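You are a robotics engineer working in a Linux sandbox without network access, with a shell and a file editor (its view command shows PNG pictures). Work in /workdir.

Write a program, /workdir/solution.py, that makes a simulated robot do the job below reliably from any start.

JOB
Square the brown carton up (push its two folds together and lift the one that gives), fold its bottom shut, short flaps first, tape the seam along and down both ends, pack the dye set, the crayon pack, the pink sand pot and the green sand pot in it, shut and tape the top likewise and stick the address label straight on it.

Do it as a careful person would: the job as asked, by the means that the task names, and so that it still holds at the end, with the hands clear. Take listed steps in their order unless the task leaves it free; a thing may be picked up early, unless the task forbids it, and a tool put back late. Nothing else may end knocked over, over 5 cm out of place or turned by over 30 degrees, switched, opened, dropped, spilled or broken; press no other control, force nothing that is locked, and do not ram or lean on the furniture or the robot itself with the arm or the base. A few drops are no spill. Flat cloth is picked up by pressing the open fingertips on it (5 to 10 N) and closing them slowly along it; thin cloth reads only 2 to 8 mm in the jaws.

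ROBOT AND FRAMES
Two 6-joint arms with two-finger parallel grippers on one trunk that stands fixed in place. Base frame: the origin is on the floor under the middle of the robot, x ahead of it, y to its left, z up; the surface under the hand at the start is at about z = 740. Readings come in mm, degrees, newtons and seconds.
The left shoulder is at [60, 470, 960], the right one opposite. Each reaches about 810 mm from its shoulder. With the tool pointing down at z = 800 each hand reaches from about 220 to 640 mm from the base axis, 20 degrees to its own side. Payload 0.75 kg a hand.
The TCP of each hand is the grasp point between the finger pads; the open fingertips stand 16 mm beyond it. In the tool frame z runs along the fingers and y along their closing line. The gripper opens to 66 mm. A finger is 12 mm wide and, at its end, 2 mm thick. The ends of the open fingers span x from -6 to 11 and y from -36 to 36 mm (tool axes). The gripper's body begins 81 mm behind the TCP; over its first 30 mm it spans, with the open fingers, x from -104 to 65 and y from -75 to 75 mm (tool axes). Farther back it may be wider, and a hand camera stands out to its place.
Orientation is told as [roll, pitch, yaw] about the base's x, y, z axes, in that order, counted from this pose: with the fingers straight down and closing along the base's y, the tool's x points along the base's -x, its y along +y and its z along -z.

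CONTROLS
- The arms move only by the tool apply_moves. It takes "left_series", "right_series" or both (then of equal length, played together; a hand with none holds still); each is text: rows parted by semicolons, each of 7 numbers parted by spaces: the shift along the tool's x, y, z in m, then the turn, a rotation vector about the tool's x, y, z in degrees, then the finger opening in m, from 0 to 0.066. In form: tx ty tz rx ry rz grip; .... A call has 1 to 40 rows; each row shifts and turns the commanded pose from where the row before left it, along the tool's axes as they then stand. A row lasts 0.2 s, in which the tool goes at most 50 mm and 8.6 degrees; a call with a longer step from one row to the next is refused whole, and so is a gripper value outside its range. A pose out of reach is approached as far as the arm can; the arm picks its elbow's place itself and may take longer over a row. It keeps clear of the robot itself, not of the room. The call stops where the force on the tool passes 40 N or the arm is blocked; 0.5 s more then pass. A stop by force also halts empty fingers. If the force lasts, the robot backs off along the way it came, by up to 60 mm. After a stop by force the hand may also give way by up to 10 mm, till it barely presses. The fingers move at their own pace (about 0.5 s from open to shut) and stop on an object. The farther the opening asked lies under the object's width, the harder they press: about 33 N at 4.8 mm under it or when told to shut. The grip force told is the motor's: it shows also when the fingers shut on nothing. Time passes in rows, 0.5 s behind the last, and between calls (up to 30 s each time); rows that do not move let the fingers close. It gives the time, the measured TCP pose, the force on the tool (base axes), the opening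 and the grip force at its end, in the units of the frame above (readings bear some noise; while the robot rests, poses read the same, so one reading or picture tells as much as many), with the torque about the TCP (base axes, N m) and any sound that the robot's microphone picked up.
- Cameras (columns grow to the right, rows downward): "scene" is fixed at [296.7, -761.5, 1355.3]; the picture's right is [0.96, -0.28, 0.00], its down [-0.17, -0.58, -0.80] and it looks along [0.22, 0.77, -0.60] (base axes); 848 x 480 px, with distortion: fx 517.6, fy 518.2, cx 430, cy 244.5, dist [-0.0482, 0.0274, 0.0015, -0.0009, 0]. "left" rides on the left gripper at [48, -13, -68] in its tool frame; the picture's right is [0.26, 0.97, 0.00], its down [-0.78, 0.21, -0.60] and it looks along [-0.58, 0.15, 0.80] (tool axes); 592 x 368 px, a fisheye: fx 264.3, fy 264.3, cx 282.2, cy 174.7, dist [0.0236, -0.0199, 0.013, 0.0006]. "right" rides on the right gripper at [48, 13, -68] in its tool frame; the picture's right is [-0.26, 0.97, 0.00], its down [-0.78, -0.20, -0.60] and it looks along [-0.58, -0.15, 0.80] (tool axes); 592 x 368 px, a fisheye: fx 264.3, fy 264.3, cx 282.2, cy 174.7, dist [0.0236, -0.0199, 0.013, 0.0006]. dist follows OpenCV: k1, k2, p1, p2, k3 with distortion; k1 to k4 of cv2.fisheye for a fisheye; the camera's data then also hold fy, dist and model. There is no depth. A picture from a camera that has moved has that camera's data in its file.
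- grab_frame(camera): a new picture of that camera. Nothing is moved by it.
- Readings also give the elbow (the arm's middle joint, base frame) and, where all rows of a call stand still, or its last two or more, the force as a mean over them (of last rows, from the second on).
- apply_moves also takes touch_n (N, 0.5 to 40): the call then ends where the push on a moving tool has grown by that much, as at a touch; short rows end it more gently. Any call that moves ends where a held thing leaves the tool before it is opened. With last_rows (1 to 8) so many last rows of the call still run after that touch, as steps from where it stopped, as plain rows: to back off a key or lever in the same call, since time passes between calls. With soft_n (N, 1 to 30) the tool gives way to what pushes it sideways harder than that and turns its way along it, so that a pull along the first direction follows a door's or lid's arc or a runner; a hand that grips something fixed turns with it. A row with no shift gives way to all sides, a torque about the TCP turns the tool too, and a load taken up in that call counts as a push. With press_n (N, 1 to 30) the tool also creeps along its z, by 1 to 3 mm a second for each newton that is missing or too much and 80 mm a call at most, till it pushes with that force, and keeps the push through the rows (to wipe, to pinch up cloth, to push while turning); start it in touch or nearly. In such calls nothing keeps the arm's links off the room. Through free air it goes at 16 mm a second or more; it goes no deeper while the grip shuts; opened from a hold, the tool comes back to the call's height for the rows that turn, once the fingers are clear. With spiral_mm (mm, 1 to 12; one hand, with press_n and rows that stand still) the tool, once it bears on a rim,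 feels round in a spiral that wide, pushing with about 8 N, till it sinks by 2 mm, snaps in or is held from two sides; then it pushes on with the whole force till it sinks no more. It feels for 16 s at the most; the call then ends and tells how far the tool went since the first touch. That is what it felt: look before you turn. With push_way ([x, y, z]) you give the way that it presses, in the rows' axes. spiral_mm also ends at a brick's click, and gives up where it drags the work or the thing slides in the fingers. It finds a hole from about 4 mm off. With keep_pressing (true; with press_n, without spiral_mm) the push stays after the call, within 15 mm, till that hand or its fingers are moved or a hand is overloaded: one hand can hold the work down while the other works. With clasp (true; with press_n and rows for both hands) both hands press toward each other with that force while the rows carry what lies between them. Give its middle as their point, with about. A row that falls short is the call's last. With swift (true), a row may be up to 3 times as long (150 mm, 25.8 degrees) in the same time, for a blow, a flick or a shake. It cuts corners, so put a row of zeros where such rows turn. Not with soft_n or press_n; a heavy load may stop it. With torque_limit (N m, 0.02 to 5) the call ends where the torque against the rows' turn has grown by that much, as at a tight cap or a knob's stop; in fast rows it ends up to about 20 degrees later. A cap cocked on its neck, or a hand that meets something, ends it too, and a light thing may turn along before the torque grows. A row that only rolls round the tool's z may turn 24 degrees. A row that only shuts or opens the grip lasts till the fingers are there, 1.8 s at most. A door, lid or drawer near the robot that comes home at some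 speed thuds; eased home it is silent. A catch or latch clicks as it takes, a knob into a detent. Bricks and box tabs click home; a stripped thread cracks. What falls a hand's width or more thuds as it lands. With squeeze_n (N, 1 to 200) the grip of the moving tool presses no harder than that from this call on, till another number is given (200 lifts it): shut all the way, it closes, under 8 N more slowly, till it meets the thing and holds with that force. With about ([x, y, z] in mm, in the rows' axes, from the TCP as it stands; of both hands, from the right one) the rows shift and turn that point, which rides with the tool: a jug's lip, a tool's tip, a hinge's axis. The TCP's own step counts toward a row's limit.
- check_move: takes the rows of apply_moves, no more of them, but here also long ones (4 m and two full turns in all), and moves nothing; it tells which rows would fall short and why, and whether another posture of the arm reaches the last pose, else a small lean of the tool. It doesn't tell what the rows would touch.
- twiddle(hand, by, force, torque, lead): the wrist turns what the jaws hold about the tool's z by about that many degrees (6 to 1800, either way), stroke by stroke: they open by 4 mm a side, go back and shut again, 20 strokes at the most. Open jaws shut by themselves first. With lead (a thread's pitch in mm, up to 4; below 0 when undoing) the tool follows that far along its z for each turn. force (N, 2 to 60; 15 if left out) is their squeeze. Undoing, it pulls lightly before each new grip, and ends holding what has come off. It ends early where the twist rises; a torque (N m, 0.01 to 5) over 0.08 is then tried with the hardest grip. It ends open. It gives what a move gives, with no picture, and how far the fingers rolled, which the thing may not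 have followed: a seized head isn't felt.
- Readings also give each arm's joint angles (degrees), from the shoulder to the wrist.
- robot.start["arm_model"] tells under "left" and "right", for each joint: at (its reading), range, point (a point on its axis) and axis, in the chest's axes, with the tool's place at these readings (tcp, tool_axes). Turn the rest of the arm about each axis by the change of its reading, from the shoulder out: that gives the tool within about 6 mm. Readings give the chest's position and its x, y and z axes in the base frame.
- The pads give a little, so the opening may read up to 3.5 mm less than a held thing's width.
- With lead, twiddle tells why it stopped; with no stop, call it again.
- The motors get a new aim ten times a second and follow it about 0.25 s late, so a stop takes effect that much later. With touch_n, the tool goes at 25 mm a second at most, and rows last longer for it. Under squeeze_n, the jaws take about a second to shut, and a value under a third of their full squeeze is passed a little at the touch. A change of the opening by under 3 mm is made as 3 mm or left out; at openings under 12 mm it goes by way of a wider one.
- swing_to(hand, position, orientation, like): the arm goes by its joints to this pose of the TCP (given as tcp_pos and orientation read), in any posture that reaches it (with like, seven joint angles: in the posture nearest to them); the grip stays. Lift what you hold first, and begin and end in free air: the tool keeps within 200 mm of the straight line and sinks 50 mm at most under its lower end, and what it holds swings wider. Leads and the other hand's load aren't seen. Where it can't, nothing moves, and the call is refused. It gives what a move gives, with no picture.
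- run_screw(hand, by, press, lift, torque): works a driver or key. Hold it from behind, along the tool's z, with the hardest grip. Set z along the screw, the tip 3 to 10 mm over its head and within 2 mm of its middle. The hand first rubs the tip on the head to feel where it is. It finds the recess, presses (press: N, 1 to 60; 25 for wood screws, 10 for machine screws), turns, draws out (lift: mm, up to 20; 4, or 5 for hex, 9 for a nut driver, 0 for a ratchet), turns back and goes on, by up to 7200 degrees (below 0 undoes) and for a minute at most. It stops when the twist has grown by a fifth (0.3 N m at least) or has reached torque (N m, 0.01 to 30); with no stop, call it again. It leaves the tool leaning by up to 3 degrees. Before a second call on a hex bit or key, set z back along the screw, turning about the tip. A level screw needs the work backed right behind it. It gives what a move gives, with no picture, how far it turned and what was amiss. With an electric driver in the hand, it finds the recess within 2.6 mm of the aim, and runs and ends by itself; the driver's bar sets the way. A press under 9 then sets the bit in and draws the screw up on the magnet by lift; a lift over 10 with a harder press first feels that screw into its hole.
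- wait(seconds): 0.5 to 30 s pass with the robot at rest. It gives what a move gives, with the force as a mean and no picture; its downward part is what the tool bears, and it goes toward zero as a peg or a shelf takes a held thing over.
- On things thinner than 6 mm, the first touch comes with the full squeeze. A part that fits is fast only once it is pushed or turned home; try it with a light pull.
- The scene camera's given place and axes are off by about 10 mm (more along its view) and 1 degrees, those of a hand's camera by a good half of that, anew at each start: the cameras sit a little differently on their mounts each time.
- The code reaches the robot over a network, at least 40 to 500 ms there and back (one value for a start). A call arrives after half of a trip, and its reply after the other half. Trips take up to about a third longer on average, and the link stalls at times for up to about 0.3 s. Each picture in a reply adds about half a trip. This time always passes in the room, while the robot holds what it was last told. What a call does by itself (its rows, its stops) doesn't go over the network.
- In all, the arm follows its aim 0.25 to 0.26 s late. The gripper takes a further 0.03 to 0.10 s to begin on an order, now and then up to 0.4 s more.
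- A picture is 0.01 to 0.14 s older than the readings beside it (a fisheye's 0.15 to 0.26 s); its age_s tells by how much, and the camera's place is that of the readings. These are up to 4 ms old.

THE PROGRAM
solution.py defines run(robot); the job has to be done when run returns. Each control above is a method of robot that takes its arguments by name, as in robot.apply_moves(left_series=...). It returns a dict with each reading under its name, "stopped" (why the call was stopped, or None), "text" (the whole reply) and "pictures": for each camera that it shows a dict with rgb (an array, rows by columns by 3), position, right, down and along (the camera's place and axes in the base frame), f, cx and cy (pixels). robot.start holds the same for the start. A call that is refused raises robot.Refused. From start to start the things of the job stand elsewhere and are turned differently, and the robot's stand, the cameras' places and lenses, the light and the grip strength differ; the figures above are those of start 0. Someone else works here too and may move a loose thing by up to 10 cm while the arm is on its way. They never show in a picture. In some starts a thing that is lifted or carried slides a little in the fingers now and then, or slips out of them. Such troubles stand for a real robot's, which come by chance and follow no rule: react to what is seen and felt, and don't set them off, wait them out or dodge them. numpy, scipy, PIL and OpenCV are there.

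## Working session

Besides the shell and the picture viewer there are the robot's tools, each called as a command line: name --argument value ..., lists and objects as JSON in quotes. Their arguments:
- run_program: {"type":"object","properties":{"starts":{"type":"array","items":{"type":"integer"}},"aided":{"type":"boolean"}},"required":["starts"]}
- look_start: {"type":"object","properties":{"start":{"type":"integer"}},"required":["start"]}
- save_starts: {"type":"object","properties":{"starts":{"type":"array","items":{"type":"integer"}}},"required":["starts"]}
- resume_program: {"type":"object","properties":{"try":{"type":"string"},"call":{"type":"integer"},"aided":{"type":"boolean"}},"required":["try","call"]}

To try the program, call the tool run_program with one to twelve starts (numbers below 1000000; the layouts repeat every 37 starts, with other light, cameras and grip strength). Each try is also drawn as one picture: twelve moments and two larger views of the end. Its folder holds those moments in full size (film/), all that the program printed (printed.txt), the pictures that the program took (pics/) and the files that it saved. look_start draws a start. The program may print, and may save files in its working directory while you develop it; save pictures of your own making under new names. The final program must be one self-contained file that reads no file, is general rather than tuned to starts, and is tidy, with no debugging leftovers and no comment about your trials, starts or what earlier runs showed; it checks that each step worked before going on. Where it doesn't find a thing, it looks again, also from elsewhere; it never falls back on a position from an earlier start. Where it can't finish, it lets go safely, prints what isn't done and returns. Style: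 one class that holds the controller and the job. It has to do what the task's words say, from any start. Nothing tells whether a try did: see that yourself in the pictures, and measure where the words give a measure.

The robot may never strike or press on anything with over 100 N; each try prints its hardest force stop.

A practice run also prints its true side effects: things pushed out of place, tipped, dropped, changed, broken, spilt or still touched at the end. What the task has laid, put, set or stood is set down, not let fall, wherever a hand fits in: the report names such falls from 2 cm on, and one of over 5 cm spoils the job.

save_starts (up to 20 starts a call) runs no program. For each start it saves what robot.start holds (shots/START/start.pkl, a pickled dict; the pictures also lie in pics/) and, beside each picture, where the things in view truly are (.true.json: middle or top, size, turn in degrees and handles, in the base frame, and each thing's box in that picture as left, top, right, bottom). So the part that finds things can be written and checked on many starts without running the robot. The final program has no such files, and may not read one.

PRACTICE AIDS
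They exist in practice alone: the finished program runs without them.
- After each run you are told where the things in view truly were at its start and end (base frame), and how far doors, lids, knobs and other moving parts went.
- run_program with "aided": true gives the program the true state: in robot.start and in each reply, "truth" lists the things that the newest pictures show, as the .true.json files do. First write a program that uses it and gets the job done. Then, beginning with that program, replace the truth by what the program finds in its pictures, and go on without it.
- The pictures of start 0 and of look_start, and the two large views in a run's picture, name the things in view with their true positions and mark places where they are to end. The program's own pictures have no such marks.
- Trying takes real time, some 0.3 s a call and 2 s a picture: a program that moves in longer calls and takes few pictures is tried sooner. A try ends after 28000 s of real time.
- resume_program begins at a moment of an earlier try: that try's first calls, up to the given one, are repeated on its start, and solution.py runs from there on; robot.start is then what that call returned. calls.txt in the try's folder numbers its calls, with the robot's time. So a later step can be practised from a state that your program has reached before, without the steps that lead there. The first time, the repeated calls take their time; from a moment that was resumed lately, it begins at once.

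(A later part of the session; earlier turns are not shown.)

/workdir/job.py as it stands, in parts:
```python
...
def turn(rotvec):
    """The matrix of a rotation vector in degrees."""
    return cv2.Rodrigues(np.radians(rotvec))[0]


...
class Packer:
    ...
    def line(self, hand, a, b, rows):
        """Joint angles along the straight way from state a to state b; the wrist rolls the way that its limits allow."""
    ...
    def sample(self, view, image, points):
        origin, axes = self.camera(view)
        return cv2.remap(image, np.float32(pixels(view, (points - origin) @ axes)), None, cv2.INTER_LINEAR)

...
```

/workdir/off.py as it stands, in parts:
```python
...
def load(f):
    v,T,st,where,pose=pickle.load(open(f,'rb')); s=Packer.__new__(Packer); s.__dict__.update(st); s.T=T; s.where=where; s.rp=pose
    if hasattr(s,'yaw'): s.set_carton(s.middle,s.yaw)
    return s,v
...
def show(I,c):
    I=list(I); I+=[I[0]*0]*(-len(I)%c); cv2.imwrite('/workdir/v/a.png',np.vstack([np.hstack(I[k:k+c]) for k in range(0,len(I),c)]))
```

```bash
cd /workdir && cat src/i_pack.py; cat off.py ed.py sm lg2 plan.py
```

```text
    # ------------------------------------------------------------------ the goods

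    def turn_over(self, middle):
        """Clasps the carton by its end walls, rolls it over in the air and sets it on its taped bottom at middle."""
        start, end = 850, RIM["bottom"] + TABLE - 850

        def both(off, z, tilt, roll, push=0):
            ways = self.a, -self.a
            return [goal(self.middle - (LONG + off) * w + z * Z,
                         turn(tilt * np.cross(Z, w)) @ turn((roll - 15) * self.a) @ frame(w, Z), 66, push * w) for w in ways]

        self.fly(*both(45, 900, 35, 0), over=960)
        self.move(*both(15, start, 12, 0), step=15)
        self.settle(*HANDS, tolerance=2.5)
        self.move(*zip(both(2, start, 12, 0, 2), both(2, start, 12, 0, 9)), step=5, hold=1)
        self.move(*both(2, start + 30, 8, 0, 9), step=10, spin=3)
        self.set_carton(self.middle, SEAM)
        self.move(*both(2, 925, 0, 0, 9), step=10, spin=3)
        self.check(max(map(self.lack, HANDS)) < 20, "the carton isn't between the hands")
        self.move(*zip(*[both(2, 925, 0, roll, 9) for roll in range(30, 181, 30)]), spin=5)
        self.set_carton(middle, SEAM)
        self.move(*zip(both(2, 925, 0, 180, 9), both(2, end + 50, 4, 180, 9), both(2, end + 12, 10, 180, 9)), step=12, spin=3)
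        self.move(*zip(both(2, end - 1, 12, 180, 9), both(2, end - 1, 12, 180, 3), both(18, end + 3, 15, 180)), step=5)
        self.move(*zip(both(25, end + 50, 24, 180), both(60, 930, 40, 180)))

    def others(self, *names):
        return [thing for name, thing in self.things.items() if name not in names]

    def outline(self, u, height, margin):
        """The block that the carton takes up, shifted along its seam."""
        return block(self.spot(u, 0, TABLE), self.yaw, (2 * (LONG + margin), 2 * (WIDE + margin), height - TABLE))

    def grip_on(self, name, thing, grip, lift=0):
        """A waypoint with the open fingers round a thing's upper sides.

        The grip tells which way the hand leans from the thing's own, by how much, how far ahead of its middle, and how much aside.
        """
        angle, tilt, shift, roll = grip
        way, height = heading(thing["yaw"] + angle), max(thing["dims"][2] - (19 if "pot" in name else 17), 8.5)
        return goal(thing["p"] + shift * way + (height + lift) * Z, turn(roll * way) @ lean(way, tilt), 66)

    def best_grip(self, name, thing, obstacles, *choices):
        """The ease, the hand and the grip of the best way to take a thing, among the given tilts, shifts and rolls."""
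        return max((self.ease(hand, obstacles, self.grip_on(name, thing, grip), self.grip_on(name, thing, grip, 65))
                    - (abs(grip[1] - 20) + 2 * abs(grip[2]) * (len(choices[1]) > 1) + 8 * abs(grip[3])) / 20 - 3 * (hand == "right"), hand, grip)
                   for hand, grip in product(HANDS, product(range(0, 360, 20 if "pot" in name else 180), *choices)))

    def packing_grip(self, name, thing):
        gone = list(STOWED)[:list(STOWED).index(name) + 1]
        return self.best_grip(name, thing, self.others(*gone) + [self.open_carton], STOWED[name][4:5], STOWED[name][5:], (0,))

    def parking_grip(self, name, thing):
        more = [(0,), (0,)] if "pot" in name else [(-36, -20, 0, 20, 36), (-14, 0, 14)]
        return self.best_grip(name, thing, self.others(name), (8, 18, 28, 40), *more)

    def holds(self, hand):
        return self.opening(hand) > 15 and self.state[hand]["grip"] == 0

    def bring(self, hand, end, over):
        """Carries what a hand holds to a waypoint at which it stands."""
        self.check(self.holds(hand), "the thing isn't in the fingers")
        self.fly(**{hand: self.raised(hand, goal(end["p"], end["R"]), over)}, over=over, step=25)
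        self.go(hand, goal(end["p"] + 30 * Z), step=20)
        self.check(self.holds(hand), "the thing isn't in the fingers")
        self.set_down(hand, end["p"])

    def transfer(self, name, hand, grip, end):
        """Takes a thing up and lets go of it at the waypoint end. Tells whether it got there; if not, finds it anew."""
        def pose(thing, lift=65):
            return self.grip_on(name, {**thing, "yaw": yaw + ("pot" not in name) * wrap(thing["yaw"] - yaw, 180)}, grip, lift)

        def carry():
            self.go(hand, pose(found, 40), pose(found, 0), step=10)
            self.check(self.lack(hand) < 10, f"the fingers don't get round the {name}")
            self.ease_off(hand)
            self.go(hand, goal(grip=0), hold=1)
            self.go(hand, goal(pose(found, 60)["p"]), step=12)
            self.bring(hand, end, over)

        yaw, over = self.things[name]["yaw"], 943 if "carton" in self.things else 865
        found = self.hover(hand, name, pose, 950)
        if not found:
            return False
        there = self.attempt(carry)
        if not there and self.holds(hand):
            self.attempt(lambda: self.bring(hand, pose(found, 0), over))
        elif "carton" in self.things:
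            there = gap(vec(self.want(hand) * (1, 1, 0) + TABLE * Z), [self.things["carton"]]) < -20 or there
        self.go(hand, goal(grip=62), hold=1)
        self.go(hand, self.raised(hand, self.state[hand], over), step=20)
        if not there:
            self.search(hand, name)
        return there

    def park(self, name, zones):
        """Moves a thing to a free place outside the zones, from which it can be packed. The right hand only passes it on to the left."""
        def handy(place):
            ease, taker, _ = (self.packing_grip if hand == "left" else self.parking_grip)(name, place)
            return ease - 8 * (taker == "right" == hand)

        ease, hand, grip = self.parking_grip(name, self.things[name])
        self.check(ease > -20, f"no hand gets at the {name}")
        others, found, best = self.others(name), [], (-np.inf, 0, None)
        for x, y, swing in product(np.arange(max(self.edges[0] + 45, 255), 690, 20), np.arange(self.edges[1] - 42, -20, -20), (0, -40, 40)):
            place = block(vec(x, y, TABLE), bearing(vec(x, y, 0) - MIRROR[hand] * SHOULDER) + swing - grip[0], GOODS[name])
            points = corners(place, 3)
            room = min(gap(points, others) - 18, gap(points, zones if hand == "left" else zones[:1]) - 8,
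                       self.edges[1] - points[:, 1].max(), points[:, 0].min() - self.edges[0])
            far = size((place["p"] - MIRROR["left"] * SHOULDER)[:2]) - (330 if "pot" in name else 460)
            if room > 0:
                found.append((min(room, 14) - abs(far) / 20 - abs(swing) / 20, len(found), place))
        for _, i, place in sorted(found)[::-1]:
            ease = self.ease(hand, others, self.grip_on(name, place, grip), self.grip_on(name, place, grip, 65))
            best = max(best, (min(ease, handy(place)) if ease > 0 else ease, i, place))
            if best[0] > 8:
                break
        self.check(best[0] > 0, f"there is no room for the {name}")
        if self.transfer(name, hand, grip, self.grip_on(name, best[2], grip)):
            self.things[name] = best[2]

    def stowed(self, name):
        """The waypoint at which a thing is let go in the carton, clear of the short flaps' sweep."""
        u, v, base, way, tilt, shift = STOWED[name]
        place = block(self.spot(u, v, TABLE + base), self.yaw, GOODS[name])
        return {**self.grip_on(name, place, (90 * way, tilt, shift, 0)), "R": turn(-u / 4 * self.f) @ lean(way * self.f, tilt)}

    def pack(self, name):
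        """Puts a thing in its place in the carton, by way of a handier place if it needs one."""
        for _ in range(8):
            ease, hand, grip = self.packing_grip(name, self.things[name])
            if ease < -3:
                self.park(name, [self.open_carton])
            elif self.transfer(name, hand, grip, self.stowed(name)):
                del self.things[name]
                return
        raise RuntimeError(f"the {name} isn't in the carton")

    def shove(self, hand, distance):
        """Pushes the packed carton along its seam, away from a hand, with its open fingers."""
        way = self.away(hand)
        p = self.spot(0, 0, 800) - (LONG + 5) * way
        self.fly(**{hand: goal(p - 25 * way + 125 * Z, lean(way, 28), 66)}, over=930)
        self.go(hand, goal(p - 20 * way), step=20)
        self.go(hand, goal(p), goal(p + distance * way, push=2 * way), step=8)
        self.go(hand, goal(p + (distance - 25) * way, push=O), goal(p + (distance - 30) * way + 130 * Z), step=20)
        self.set_carton(self.middle + distance * way, self.yaw)

    # ------------------------------------------------------------------ the label

    def edgewise(self, p, way, dip, side, slew, grip):
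        """A waypoint with one finger over the other, on a plane that dips toward way, and slewed in that plane."""
        return goal(p, frame(cos(dip) * way - sin(dip) * Z, side * np.cross(Z, way)) @ turn(slew * Y), grip)

    def peel(self, label, dip, *hold):
        """The waypoints by which a finger scoops up the label's overhanging end till the other meets it, and peels it off."""
        way = heading(label["yaw"] + 90)
        crease = label["p"] + 75 * Z - 19 * way
        ahead, up = cos(dip) * way - sin(dip) * Z, sin(dip) * way + cos(dip) * Z
        scoop = [(crease - 38 * (cos(t * dip) * way - sin(t * dip) * Z) + 21 * ahead + 17 * (1 - t) * up, 34 * (1 - t)) for t in (0, .5, 1)]
        first, last = scoop[0][0] - 3 * Z, scoop[2][0]
        path = [(first - 25 * way + 70 * Z, 34), (first - 25 * way, 34), (first, 34), *scoop[1:],
                (last - 20 * way + 20 * Z, 0), (last - 40 * way + 110 * Z, 0)]
        return [self.edgewise(p, way, dip, *hold, grip) for p, grip in path]

    def on_label(self, hand, back, up, hold=None, grip=0):
        """A waypoint over the label's place, back from the end that the hand lays first: its own, or that of the other hand."""
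        way = self.away(hand)
        p = self.spot(0, -33, RIM["top"] + up) + (57 - back) * way
        return self.edgewise(p, way, 55, *hold, grip) if hold else goal(p, lean(-way, 42), 44)

    def label_ease(self, distance, hand, dip, *hold):
        """How well a hand peels the label off, once it has pushed the carton away by a distance, and lays it."""
        path = self.peel(self.things["label"], dip, *hold)
        carton = self.outline(distance * self.away(hand) @ self.a, RIM["top"] + 3, 8)
        return min(self.ease(hand, self.others("label") + [carton], *path[:3], path[-1]) + dip / 10,
                   self.ease(hand, self.others(), *[self.on_label(hand, *at, hold) for at in ((38, 110), (84, 15), (170, 80))]) + 2,
                   self.ease(OTHER[hand], [], *[self.on_label(hand, *at) for at in ((19, 0), (104, 60))]) + 6,
                   8 * gap(corners(carton, 9), self.others()) + 64) - abs(hold[1]) / 8 - distance / 40 - 3 * (distance > 0)

    def take_label(self):
        """Peels the label off its feeder, with the carton pushed out of the way meanwhile if need be. Gives the hand and how it holds."""
        distance, hand, dip, *hold = how = max(product((0, 50, 100, 150), HANDS, (55, 48, 40, 32), (1, -1), range(-45, 46, 15)),
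                                               key=lambda how: self.label_ease(*how))
        self.check(self.label_ease(*how) > -30, "no hand gets at the label")
        waiting = self.on_label(hand, 200, 150, hold)
        if distance:
            self.shove(hand, distance)
        self.check(any(self.hover(hand, "label", lambda label: self.peel(label, dip, *hold)[0], 960) for _ in range(2)),
                   "the label isn't on its feeder")
        path = self.peel(self.things["label"], dip, *hold)
        self.go(hand, path[1], step=15)
        self.settle(hand)
        self.go(hand, path[2], step=5)
        self.go(hand, *path[3:5], step=3, hold=3)
        self.go(hand, *path[5:], step=8)
        if distance:
            self.fly(**{hand: waiting}, over=waiting["p"][2])
            self.shove(OTHER[hand], distance)
            self.find_carton("top", hands=[OTHER[hand]])
        return hand, hold

    def stick_label(self):
        """Lays the label along the front top flap, far end first; the other hand holds it down and presses it on."""
        def lay(back, up, grip=0):
            return self.on_label(hand, back, up, hold, grip)

        def press(back):
            self.go(other, goal(self.want(other) + 12 * Z, push=O), self.on_label(hand, back, 12), step=12)
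            self.go(other, {**self.on_label(hand, back, 1), "push": -4 * Z}, goal(push=-9 * Z), step=4, hold=1)

        hand, hold = self.take_label()
        other = OTHER[hand]
        self.fly(**{hand: lay(38, 110), other: self.on_label(hand, -90, 80)}, over=RIM["top"] + 125)
        self.settle(hand)
        self.go(hand, lay(38, 80), lay(58, 52), lay(76, 30), lay(84, 15), step=6)
        self.go(other, self.on_label(hand, 10, 15), step=15)
        self.settle(other)
        press(19)
        press(50)
        self.go(hand, lay(86, 15, 12), hold=2)
        self.go(hand, lay(102, 9, 12), lay(135, 12, 12), lay(170, 80, 12), step=5)
        for back in (70, 86, 104):
            press(back)
        self.go(other, goal(self.want(other) + 60 * Z, push=O), step=15)

    def label(self):
        """Sticks the label on and looks whether it sits straight; tries anew if it has stayed on its feeder."""
        def shape(u, v, yaw):
            return [self.spot(u, v, RIM["top"]) + box(-57, 57, -38, 38, 0, 1) @ turn((self.yaw + yaw) * Z).T]

        for _ in range(3):
            self.find_carton("top")
            if not self.attempt(self.stick_label):
                self.let_go()
            views = self.look_at(self.spot(0, 0, RIM["top"] - 40))
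            (_, _, yaw), share = self.fit(views, "white", shape, (0, -33, 0), (2, 2, 1))
            if share > .2:
                return self.check(abs(yaw) < 12, "the label isn't straight")
            self.check(self.locate(views, "label", 25), "the label is neither on the carton nor on its feeder")
        raise RuntimeError("the label doesn't come off its feeder")
"""offline helpers: load a saved hand picture with the controller's state"""
import sys,glob; sys.path.insert(0,'/workdir')
from dev import *
def load(f):
    v,T,st,where,pose=pickle.load(open(f,'rb')); s=Packer.__new__(Packer); s.__dict__.update(st); s.T=T; s.where=where; s.rp=pose
    if hasattr(s,'yaw'): s.set_carton(s.middle,s.yaw)
    return s,v
def draw(s,v,im,parts,c=(0,255,255),k=1):
    o,A=s.camera(v)
    for P in parts:
        from scipy.spatial import ConvexHull
        L=unit(P-o); F=frame(L.mean(0),A[:,0]); Q=L@F; H=ConvexHull(Q[:,:2]/np.maximum(Q[:,2:],.02)).vertices
        E=np.vstack([np.linspace(P[a],P[b],12) for a,b in zip(H,np.roll(H,-1))]); cv2.polylines(im,[np.int32(k*pixels(v,(E-o)@A))],True,c,1)
def gunpose(s):
    from scipy.optimize import least_squares
    t=s.T['red tape gun']; G=vec(*t['centre']); hd=vec(*t['handles'][0])-G; R0=s.rp[1]@GUN_AXES
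    f=lambda x:(lambda R:np.r_[R@vec(-93.4,-17,0)-hd,np.degrees(np.arccos(np.clip(R[2,2],-1,1)))-t['tilt'],np.hypot(*R[:2,0])*wrap(bearing(R[:,0])-t['yaw'])])(turn(x)@R0)
    return G,turn(least_squares(f,np.zeros(3)+.01).x)@R0
def show(I,c):
    I=list(I); I+=[I[0]*0]*(-len(I)%c); cv2.imwrite('/workdir/v/a.png',np.vstack([np.hstack(I[k:k+c]) for k in range(0,len(I),c)]))
def sub(f,a,b,n=1):
    f=f if '.' in f else 'src/'+[x for x in __import__('os').listdir('src') if x[0]==f][0]
    s=open(f).read(); assert s.count(a)>=1,(f,a); open(f,'w').write(s.replace(a,b) if n==0 else s.replace(a,b,n))
def between(f,a,b,new):
    f=f if '.' in f else 'src/'+[x for x in __import__('os').listdir('src') if x[0]==f][0]
    s=open(f).read(); i=s.index(a); j=s.index(b,i) if b else len(s); open(f,'w').write(s[:i]+new+s[j:])
#!/bin/bash
# sm RUN [n]: summary lines + last n lines per start
for d in $(ls -d /workdir/runs/$1_start* | sort -V); do echo "== $(basename $d)"; grep -E "${3:-CARTON|PLACE|STATION|NOT SEEN}" $d/log.txt | cut -c1-170; tail -${2:-3} $d/log.txt | cut -c1-230; done
#!/bin/bash
# lg2 RUN_startN first last [width]
awk -v a=$2 -v b=$3 '{ if (match($0,/^\[[0-9]+/)) {n=substr($0,2,RLENGTH-1)+0}; if (n>=a && n<=b) print }' /workdir/runs/$1/log.txt | cut -c1-${4:-150}
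"""plan.py last starts...: dry run of the job on stored layouts, with a drawing"""
import sys,os; sys.path.insert(0,'/workdir')
from sweep import *
import copy
def one(i):
    s=D(Mock(str(i))); s.W=set(); o=io.StringIO(); s.take_stock(); T0=copy.deepcopy({**s.things,'f':s.flat}); t=time.time()
    with contextlib.redirect_stdout(o):
        s.check=lambda g,t:g or ('room' in t or 'no hand' in t) and 1/0 if 0 else (None if g or not('room' in t or 'no hand' in t) else Packer.check(s,g,'   '+t[6:]))
        tr(s,s.make_room); T1=copy.deepcopy(s.things)
        tr(s,lambda:s.go_on(2,int(sys.argv[1])))
    im=np.full((230,560,3),255,np.uint8); px=lambda P:np.int32(np.c_[(560-P[:,1])/2.4,(720-P[:,0])/2.4])
    def dr(b,c,t=1): cv2.polylines(im,[cv2.convexHull(px(corners(b)))],True,c,t)
    for b in getattr(s,'zones',[]): dr(b,(200,200,200))
    for b in T0.values(): dr(b,(255,0,0))
    for b in T1.values(): dr(b,(0,0,255))
    dr(s.place,(0,160,0)); cv2.polylines(im,[px(vec((720,s.edges[1]),s.edges,(s.edges[0],-780)))],False,0); cv2.putText(im,str(i),(5,15),0,.5,0)
    W=sorted(w for w in s.W if not w.startswith(('HANDS NEAR 10','HANDS NEAR 0@fold_long')))
    return f'{i} '+' '.join(l for l in o.getvalue().split('\n') if l.startswith(('STA','PLA')))+f" parks {o.getvalue().count('PARKED')} {time.time()-t:.0f}s "+'; '.join(W).replace('HANDS NEAR','HN'),im
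if __name__=='__main__':
    R=Pool(2).map(one,[int(a) for a in sys.argv[2:]])
    for o,_ in R: print(o)
    I=[r[1] for r in R]; I+=[I[0]*0]*(-len(I)%3); cv2.imwrite('/workdir/v/a.png',np.vstack([np.hstack(I[k:k+3]) for k in range(0,len(I),3)]))
```

```bash
cd /workdir && export OMP_NUM_THREADS=1 && ls runs/083_start6/*_right.pkl | tail -12; ls runs/083_start17/*_right.pkl | tail -12; ls runs/083_start3/*_right.pkl | tail -16; ls runs/083_start9/*_right.pkl | tail -16
cat > t.py <<'E'
from off import *
I=[]
for f in sys.argv[1:]:
    s,v=load(f'runs/083_start{f}_right.pkl'); im=v['rgb'][:,:,::-1].copy(); t=s.T['red tape gun']; print(f,s.where,t['centre'],t['yaw'],t['tilt'],t['handles'],t.get('size'))
    cv2.putText(im,f,(5,15),0,.5,(0,255,255)); I.append(im)
show(I,2)
E
```

```text
runs/083_start6/519_right.pkl
runs/083_start6/522_right.pkl
runs/083_start6/531_right.pkl
runs/083_start6/538_right.pkl
runs/083_start6/541_right.pkl
runs/083_start6/544_right.pkl
runs/083_start6/547_right.pkl
runs/083_start6/556_right.pkl
runs/083_start6/563_right.pkl
runs/083_start6/566_right.pkl
runs/083_start6/569_right.pkl
runs/083_start6/572_right.pkl
runs/083_start17/261_right.pkl
runs/083_start17/271_right.pkl
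runs/083_start17/278_right.pkl
runs/083_start17/299_right.pkl
runs/083_start17/307_right.pkl
runs/083_start17/310_right.pkl
runs/083_start17/313_right.pkl
runs/083_start17/316_right.pkl
runs/083_start17/326_right.pkl
runs/083_start17/340_right.pkl
runs/083_start17/353_right.pkl
runs/083_start17/367_right.pkl
runs/083_start3/487_right.pkl
runs/083_start3/494_right.pkl
runs/083_start3/497_right.pkl
runs/083_start3/500_right.pkl
runs/083_start3/503_right.pkl
runs/083_start3/506_right.pkl
runs/083_start3/509_right.pkl
runs/083_start3/521_right.pkl
runs/083_start3/527_right.pkl
runs/083_start3/539_right.pkl
runs/083_start3/546_right.pkl
runs/083_start3/558_right.pkl
runs/083_start3/564_right.pkl
runs/083_start3/576_right.pkl
runs/083_start3/583_right.pkl
runs/083_start3/586_right.pkl
runs/083_start9/425_right.pkl
runs/083_start9/433_right.pkl
runs/083_start9/436_right.pkl
runs/083_start9/439_right.pkl
runs/083_start9/442_right.pkl
runs/083_start9/454_right.pkl
runs/083_start9/461_right.pkl
runs/083_start9/464_right.pkl
runs/083_start9/476_right.pkl
runs/083_start9/483_right.pkl
runs/083_start9/486_right.pkl
runs/083_start9/489_right.pkl
runs/083_start9/501_right.pkl
runs/083_start9/510_right.pkl
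runs/083_start9/522_right.pkl
runs/083_start9/528_right.pkl
```

```bash
cd /workdir && export OMP_NUM_THREADS=1 && ls runs/083_start6/*_right.pkl | tr '\n' ' ' | sed 's/runs.083_start6.//g; s/_right.pkl//g'; echo; python3 t.py 6/470 6/473 17/299 17/310 3/497 3/521 9/442 9/454
```

```text
072 081 090 108 119 179 186 193 215 222 225 260 269 276 311 326 383 429 436 458 464 467 470 473 482 489 492 495 498 507 513 516 519 522 531 538 541 544 547 556 563 566 569 572 
6/470 search:693 [501.0, -409.0, 767.0] 166.0 175 [[588.0, -448.0, 761.0]] [307.0, 125.0, 58.0]
6/473 search:693 [502.0, -410.0, 767.0] 166.0 176 [[588.0, -449.0, 761.0]] [307.0, 125.0, 58.0]
17/299 look_at:713 [257.0, -417.0, 767.0] 95.0 176 [[247.0, -511.0, 761.0]] [307.0, 125.0, 58.0]
17/310 search:693 [246.0, -421.0, 767.0] 89.0 173 [[226.0, -513.0, 760.0]] [307.0, 125.0, 58.0]
3/497 search:693 [365.0, -380.0, 789.0] 76.0 90 [[342.0, -471.0, 772.0]] [307.0, 125.0, 58.0]
3/521 look_at:713 [369.0, -375.0, 789.0] 73.0 90 [[342.0, -464.0, 772.0]] [307.0, 125.0, 58.0]
9/442 hover:702 [391.0, -386.0, 789.0] 97.0 90 [[403.0, -479.0, 772.0]] [307.0, 125.0, 58.0]
9/454 look_at:713 [401.0, -382.0, 789.0] 96.0 90 [[410.0, -475.0, 772.0]] [307.0, 125.0, 58.0]
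```

View /workdir/v/a.png

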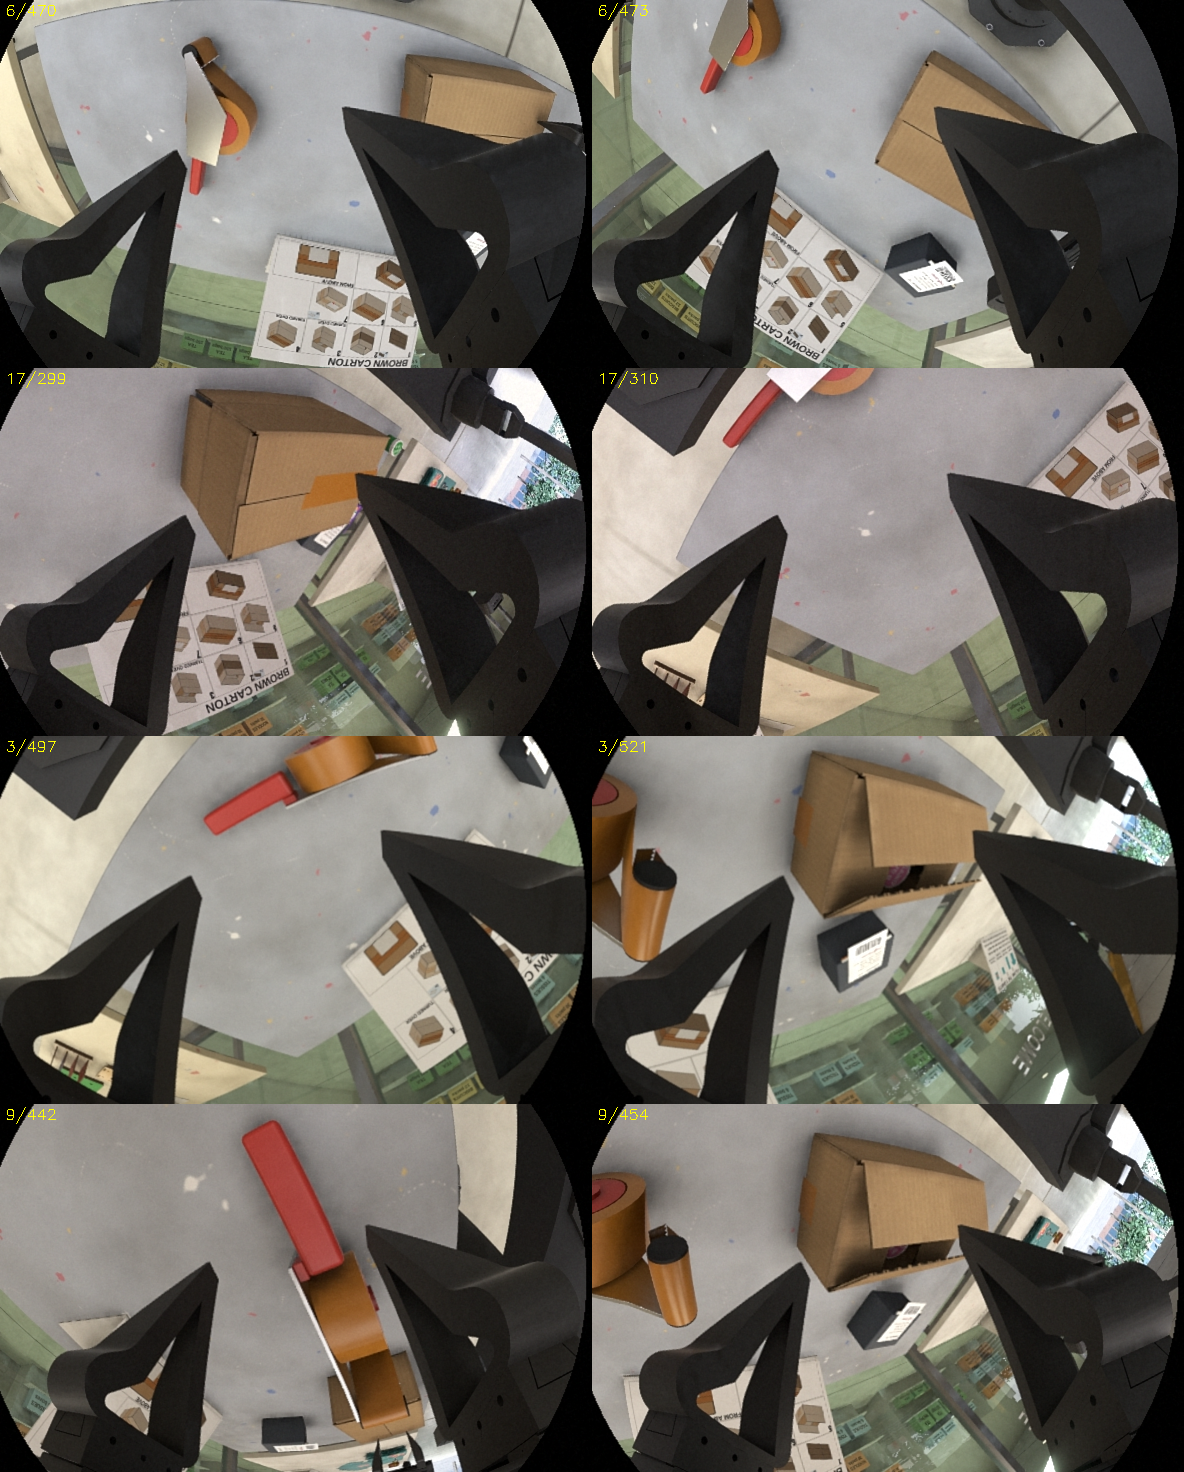

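```bash
cd /workdir && export OMP_NUM_THREADS=1 && for s in 3 4 6 9 17; do echo == $s; grep -E "left the|leaves|slip|held" runs/083_start$s/log.txt | cut -c1-150 | head -5; done; grep -h "SEEN tape gun" runs/083_start{4,11,26,33,34}/log.txt | awk '{print $NF}' | sort -n | tr '\n' ' '
cat > t.py <<'E'
from off import *
I=[]
for f,G,w in (('6/470',turn(180*X),-27),('6/467',turn(180*X),-27),('6/482',turn(180*X),-27),('17/316',turn(180*X),-27),('17/307',turn(180*X),-27),('6/179',np.eye(3),-27)):
    s,v=load(f'runs/083_start{f}_right.pkl'); t=s.T['red tape gun']; R=turn(t['yaw']*Z)@G
    g=np.stack(np.broadcast_arrays(np.arange(-170,170,.6)[None],np.arange(85,-85,-.6)[:,None],w),-1)
    im=s.sample(v,v['rgb'][:,:,::-1].copy(),vec(*t['centre'])+g@R.T)
    for u in range(-150,151,50): cv2.line(im,(int((u+170)/.6),0),(int((u+170)/.6),300),(255,255,0),1)
    for u in range(-50,51,50): cv2.line(im,(0,int((85-u)/.6)),(600,int((85-u)/.6)),(255,255,0),1)
    cv2.putText(im,f+' %d'%t['tilt'],(5,15),0,.5,(0,255,255)); I.append(im)
show(I,2)
E
python3 t.py
```

```text
== 3
[275|554] put_gun:972 r 409,-670,795 e 3,3,4 g0 F1 stopped in row 8 (right hand): the held thing left the tool; the commanded pose is now the measured
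TROUBLE 275 stopped in row 8 (right hand): the held thing left the tool; the commanded pose is now the measured  ['put_gun:972']
== 4
== 6
== 9
[171|374] take_gun:951 r 417,-521,837 e 3,1,-81 g0 F3 stopped in row 8 (right hand): the held thing left the tool; the commanded pose is now the measu
TROUBLE 171 stopped in row 8 (right hand): the held thing left the tool; the commanded pose is now the measured  ['lay_strip:1081', 'take_gun:951']
== 17
[204|505] take_gun:951 r 414,-571,851 e 2,-1,-67 g0 F2 stopped in row 9 (right hand): the held thing left the tool; the commanded pose is now the meas
TROUBLE 204 stopped in row 9 (right hand): the held thing left the tool; the commanded pose is now the measured  ['lay_strip:1081', 'take_gun:951']
[285|714] tape_half:1024 r 435,-358,1059 e -38,22,45 g0 F1 stopped in row 18 (right hand): the held thing left the tool; the commanded pose is now the
TROUBLE 285 stopped in row 18 (right hand): the held thing left the tool; the commanded pose is now the measured ['lay_strip:1082', 'tape_half:1024']
0.09 0.20 0.62 0.64 0.65 0.65 0.65 0.65 0.66 0.66 0.67 0.67 0.67 0.68 0.68 0.68 0.69 0.69 0.69 0.69 0.69 0.70 0.70 0.71 0.71 0.71 0.71 0.71 0.71 0.73 0.73 0.76 0.76 0.78 0.78 0.86 
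```

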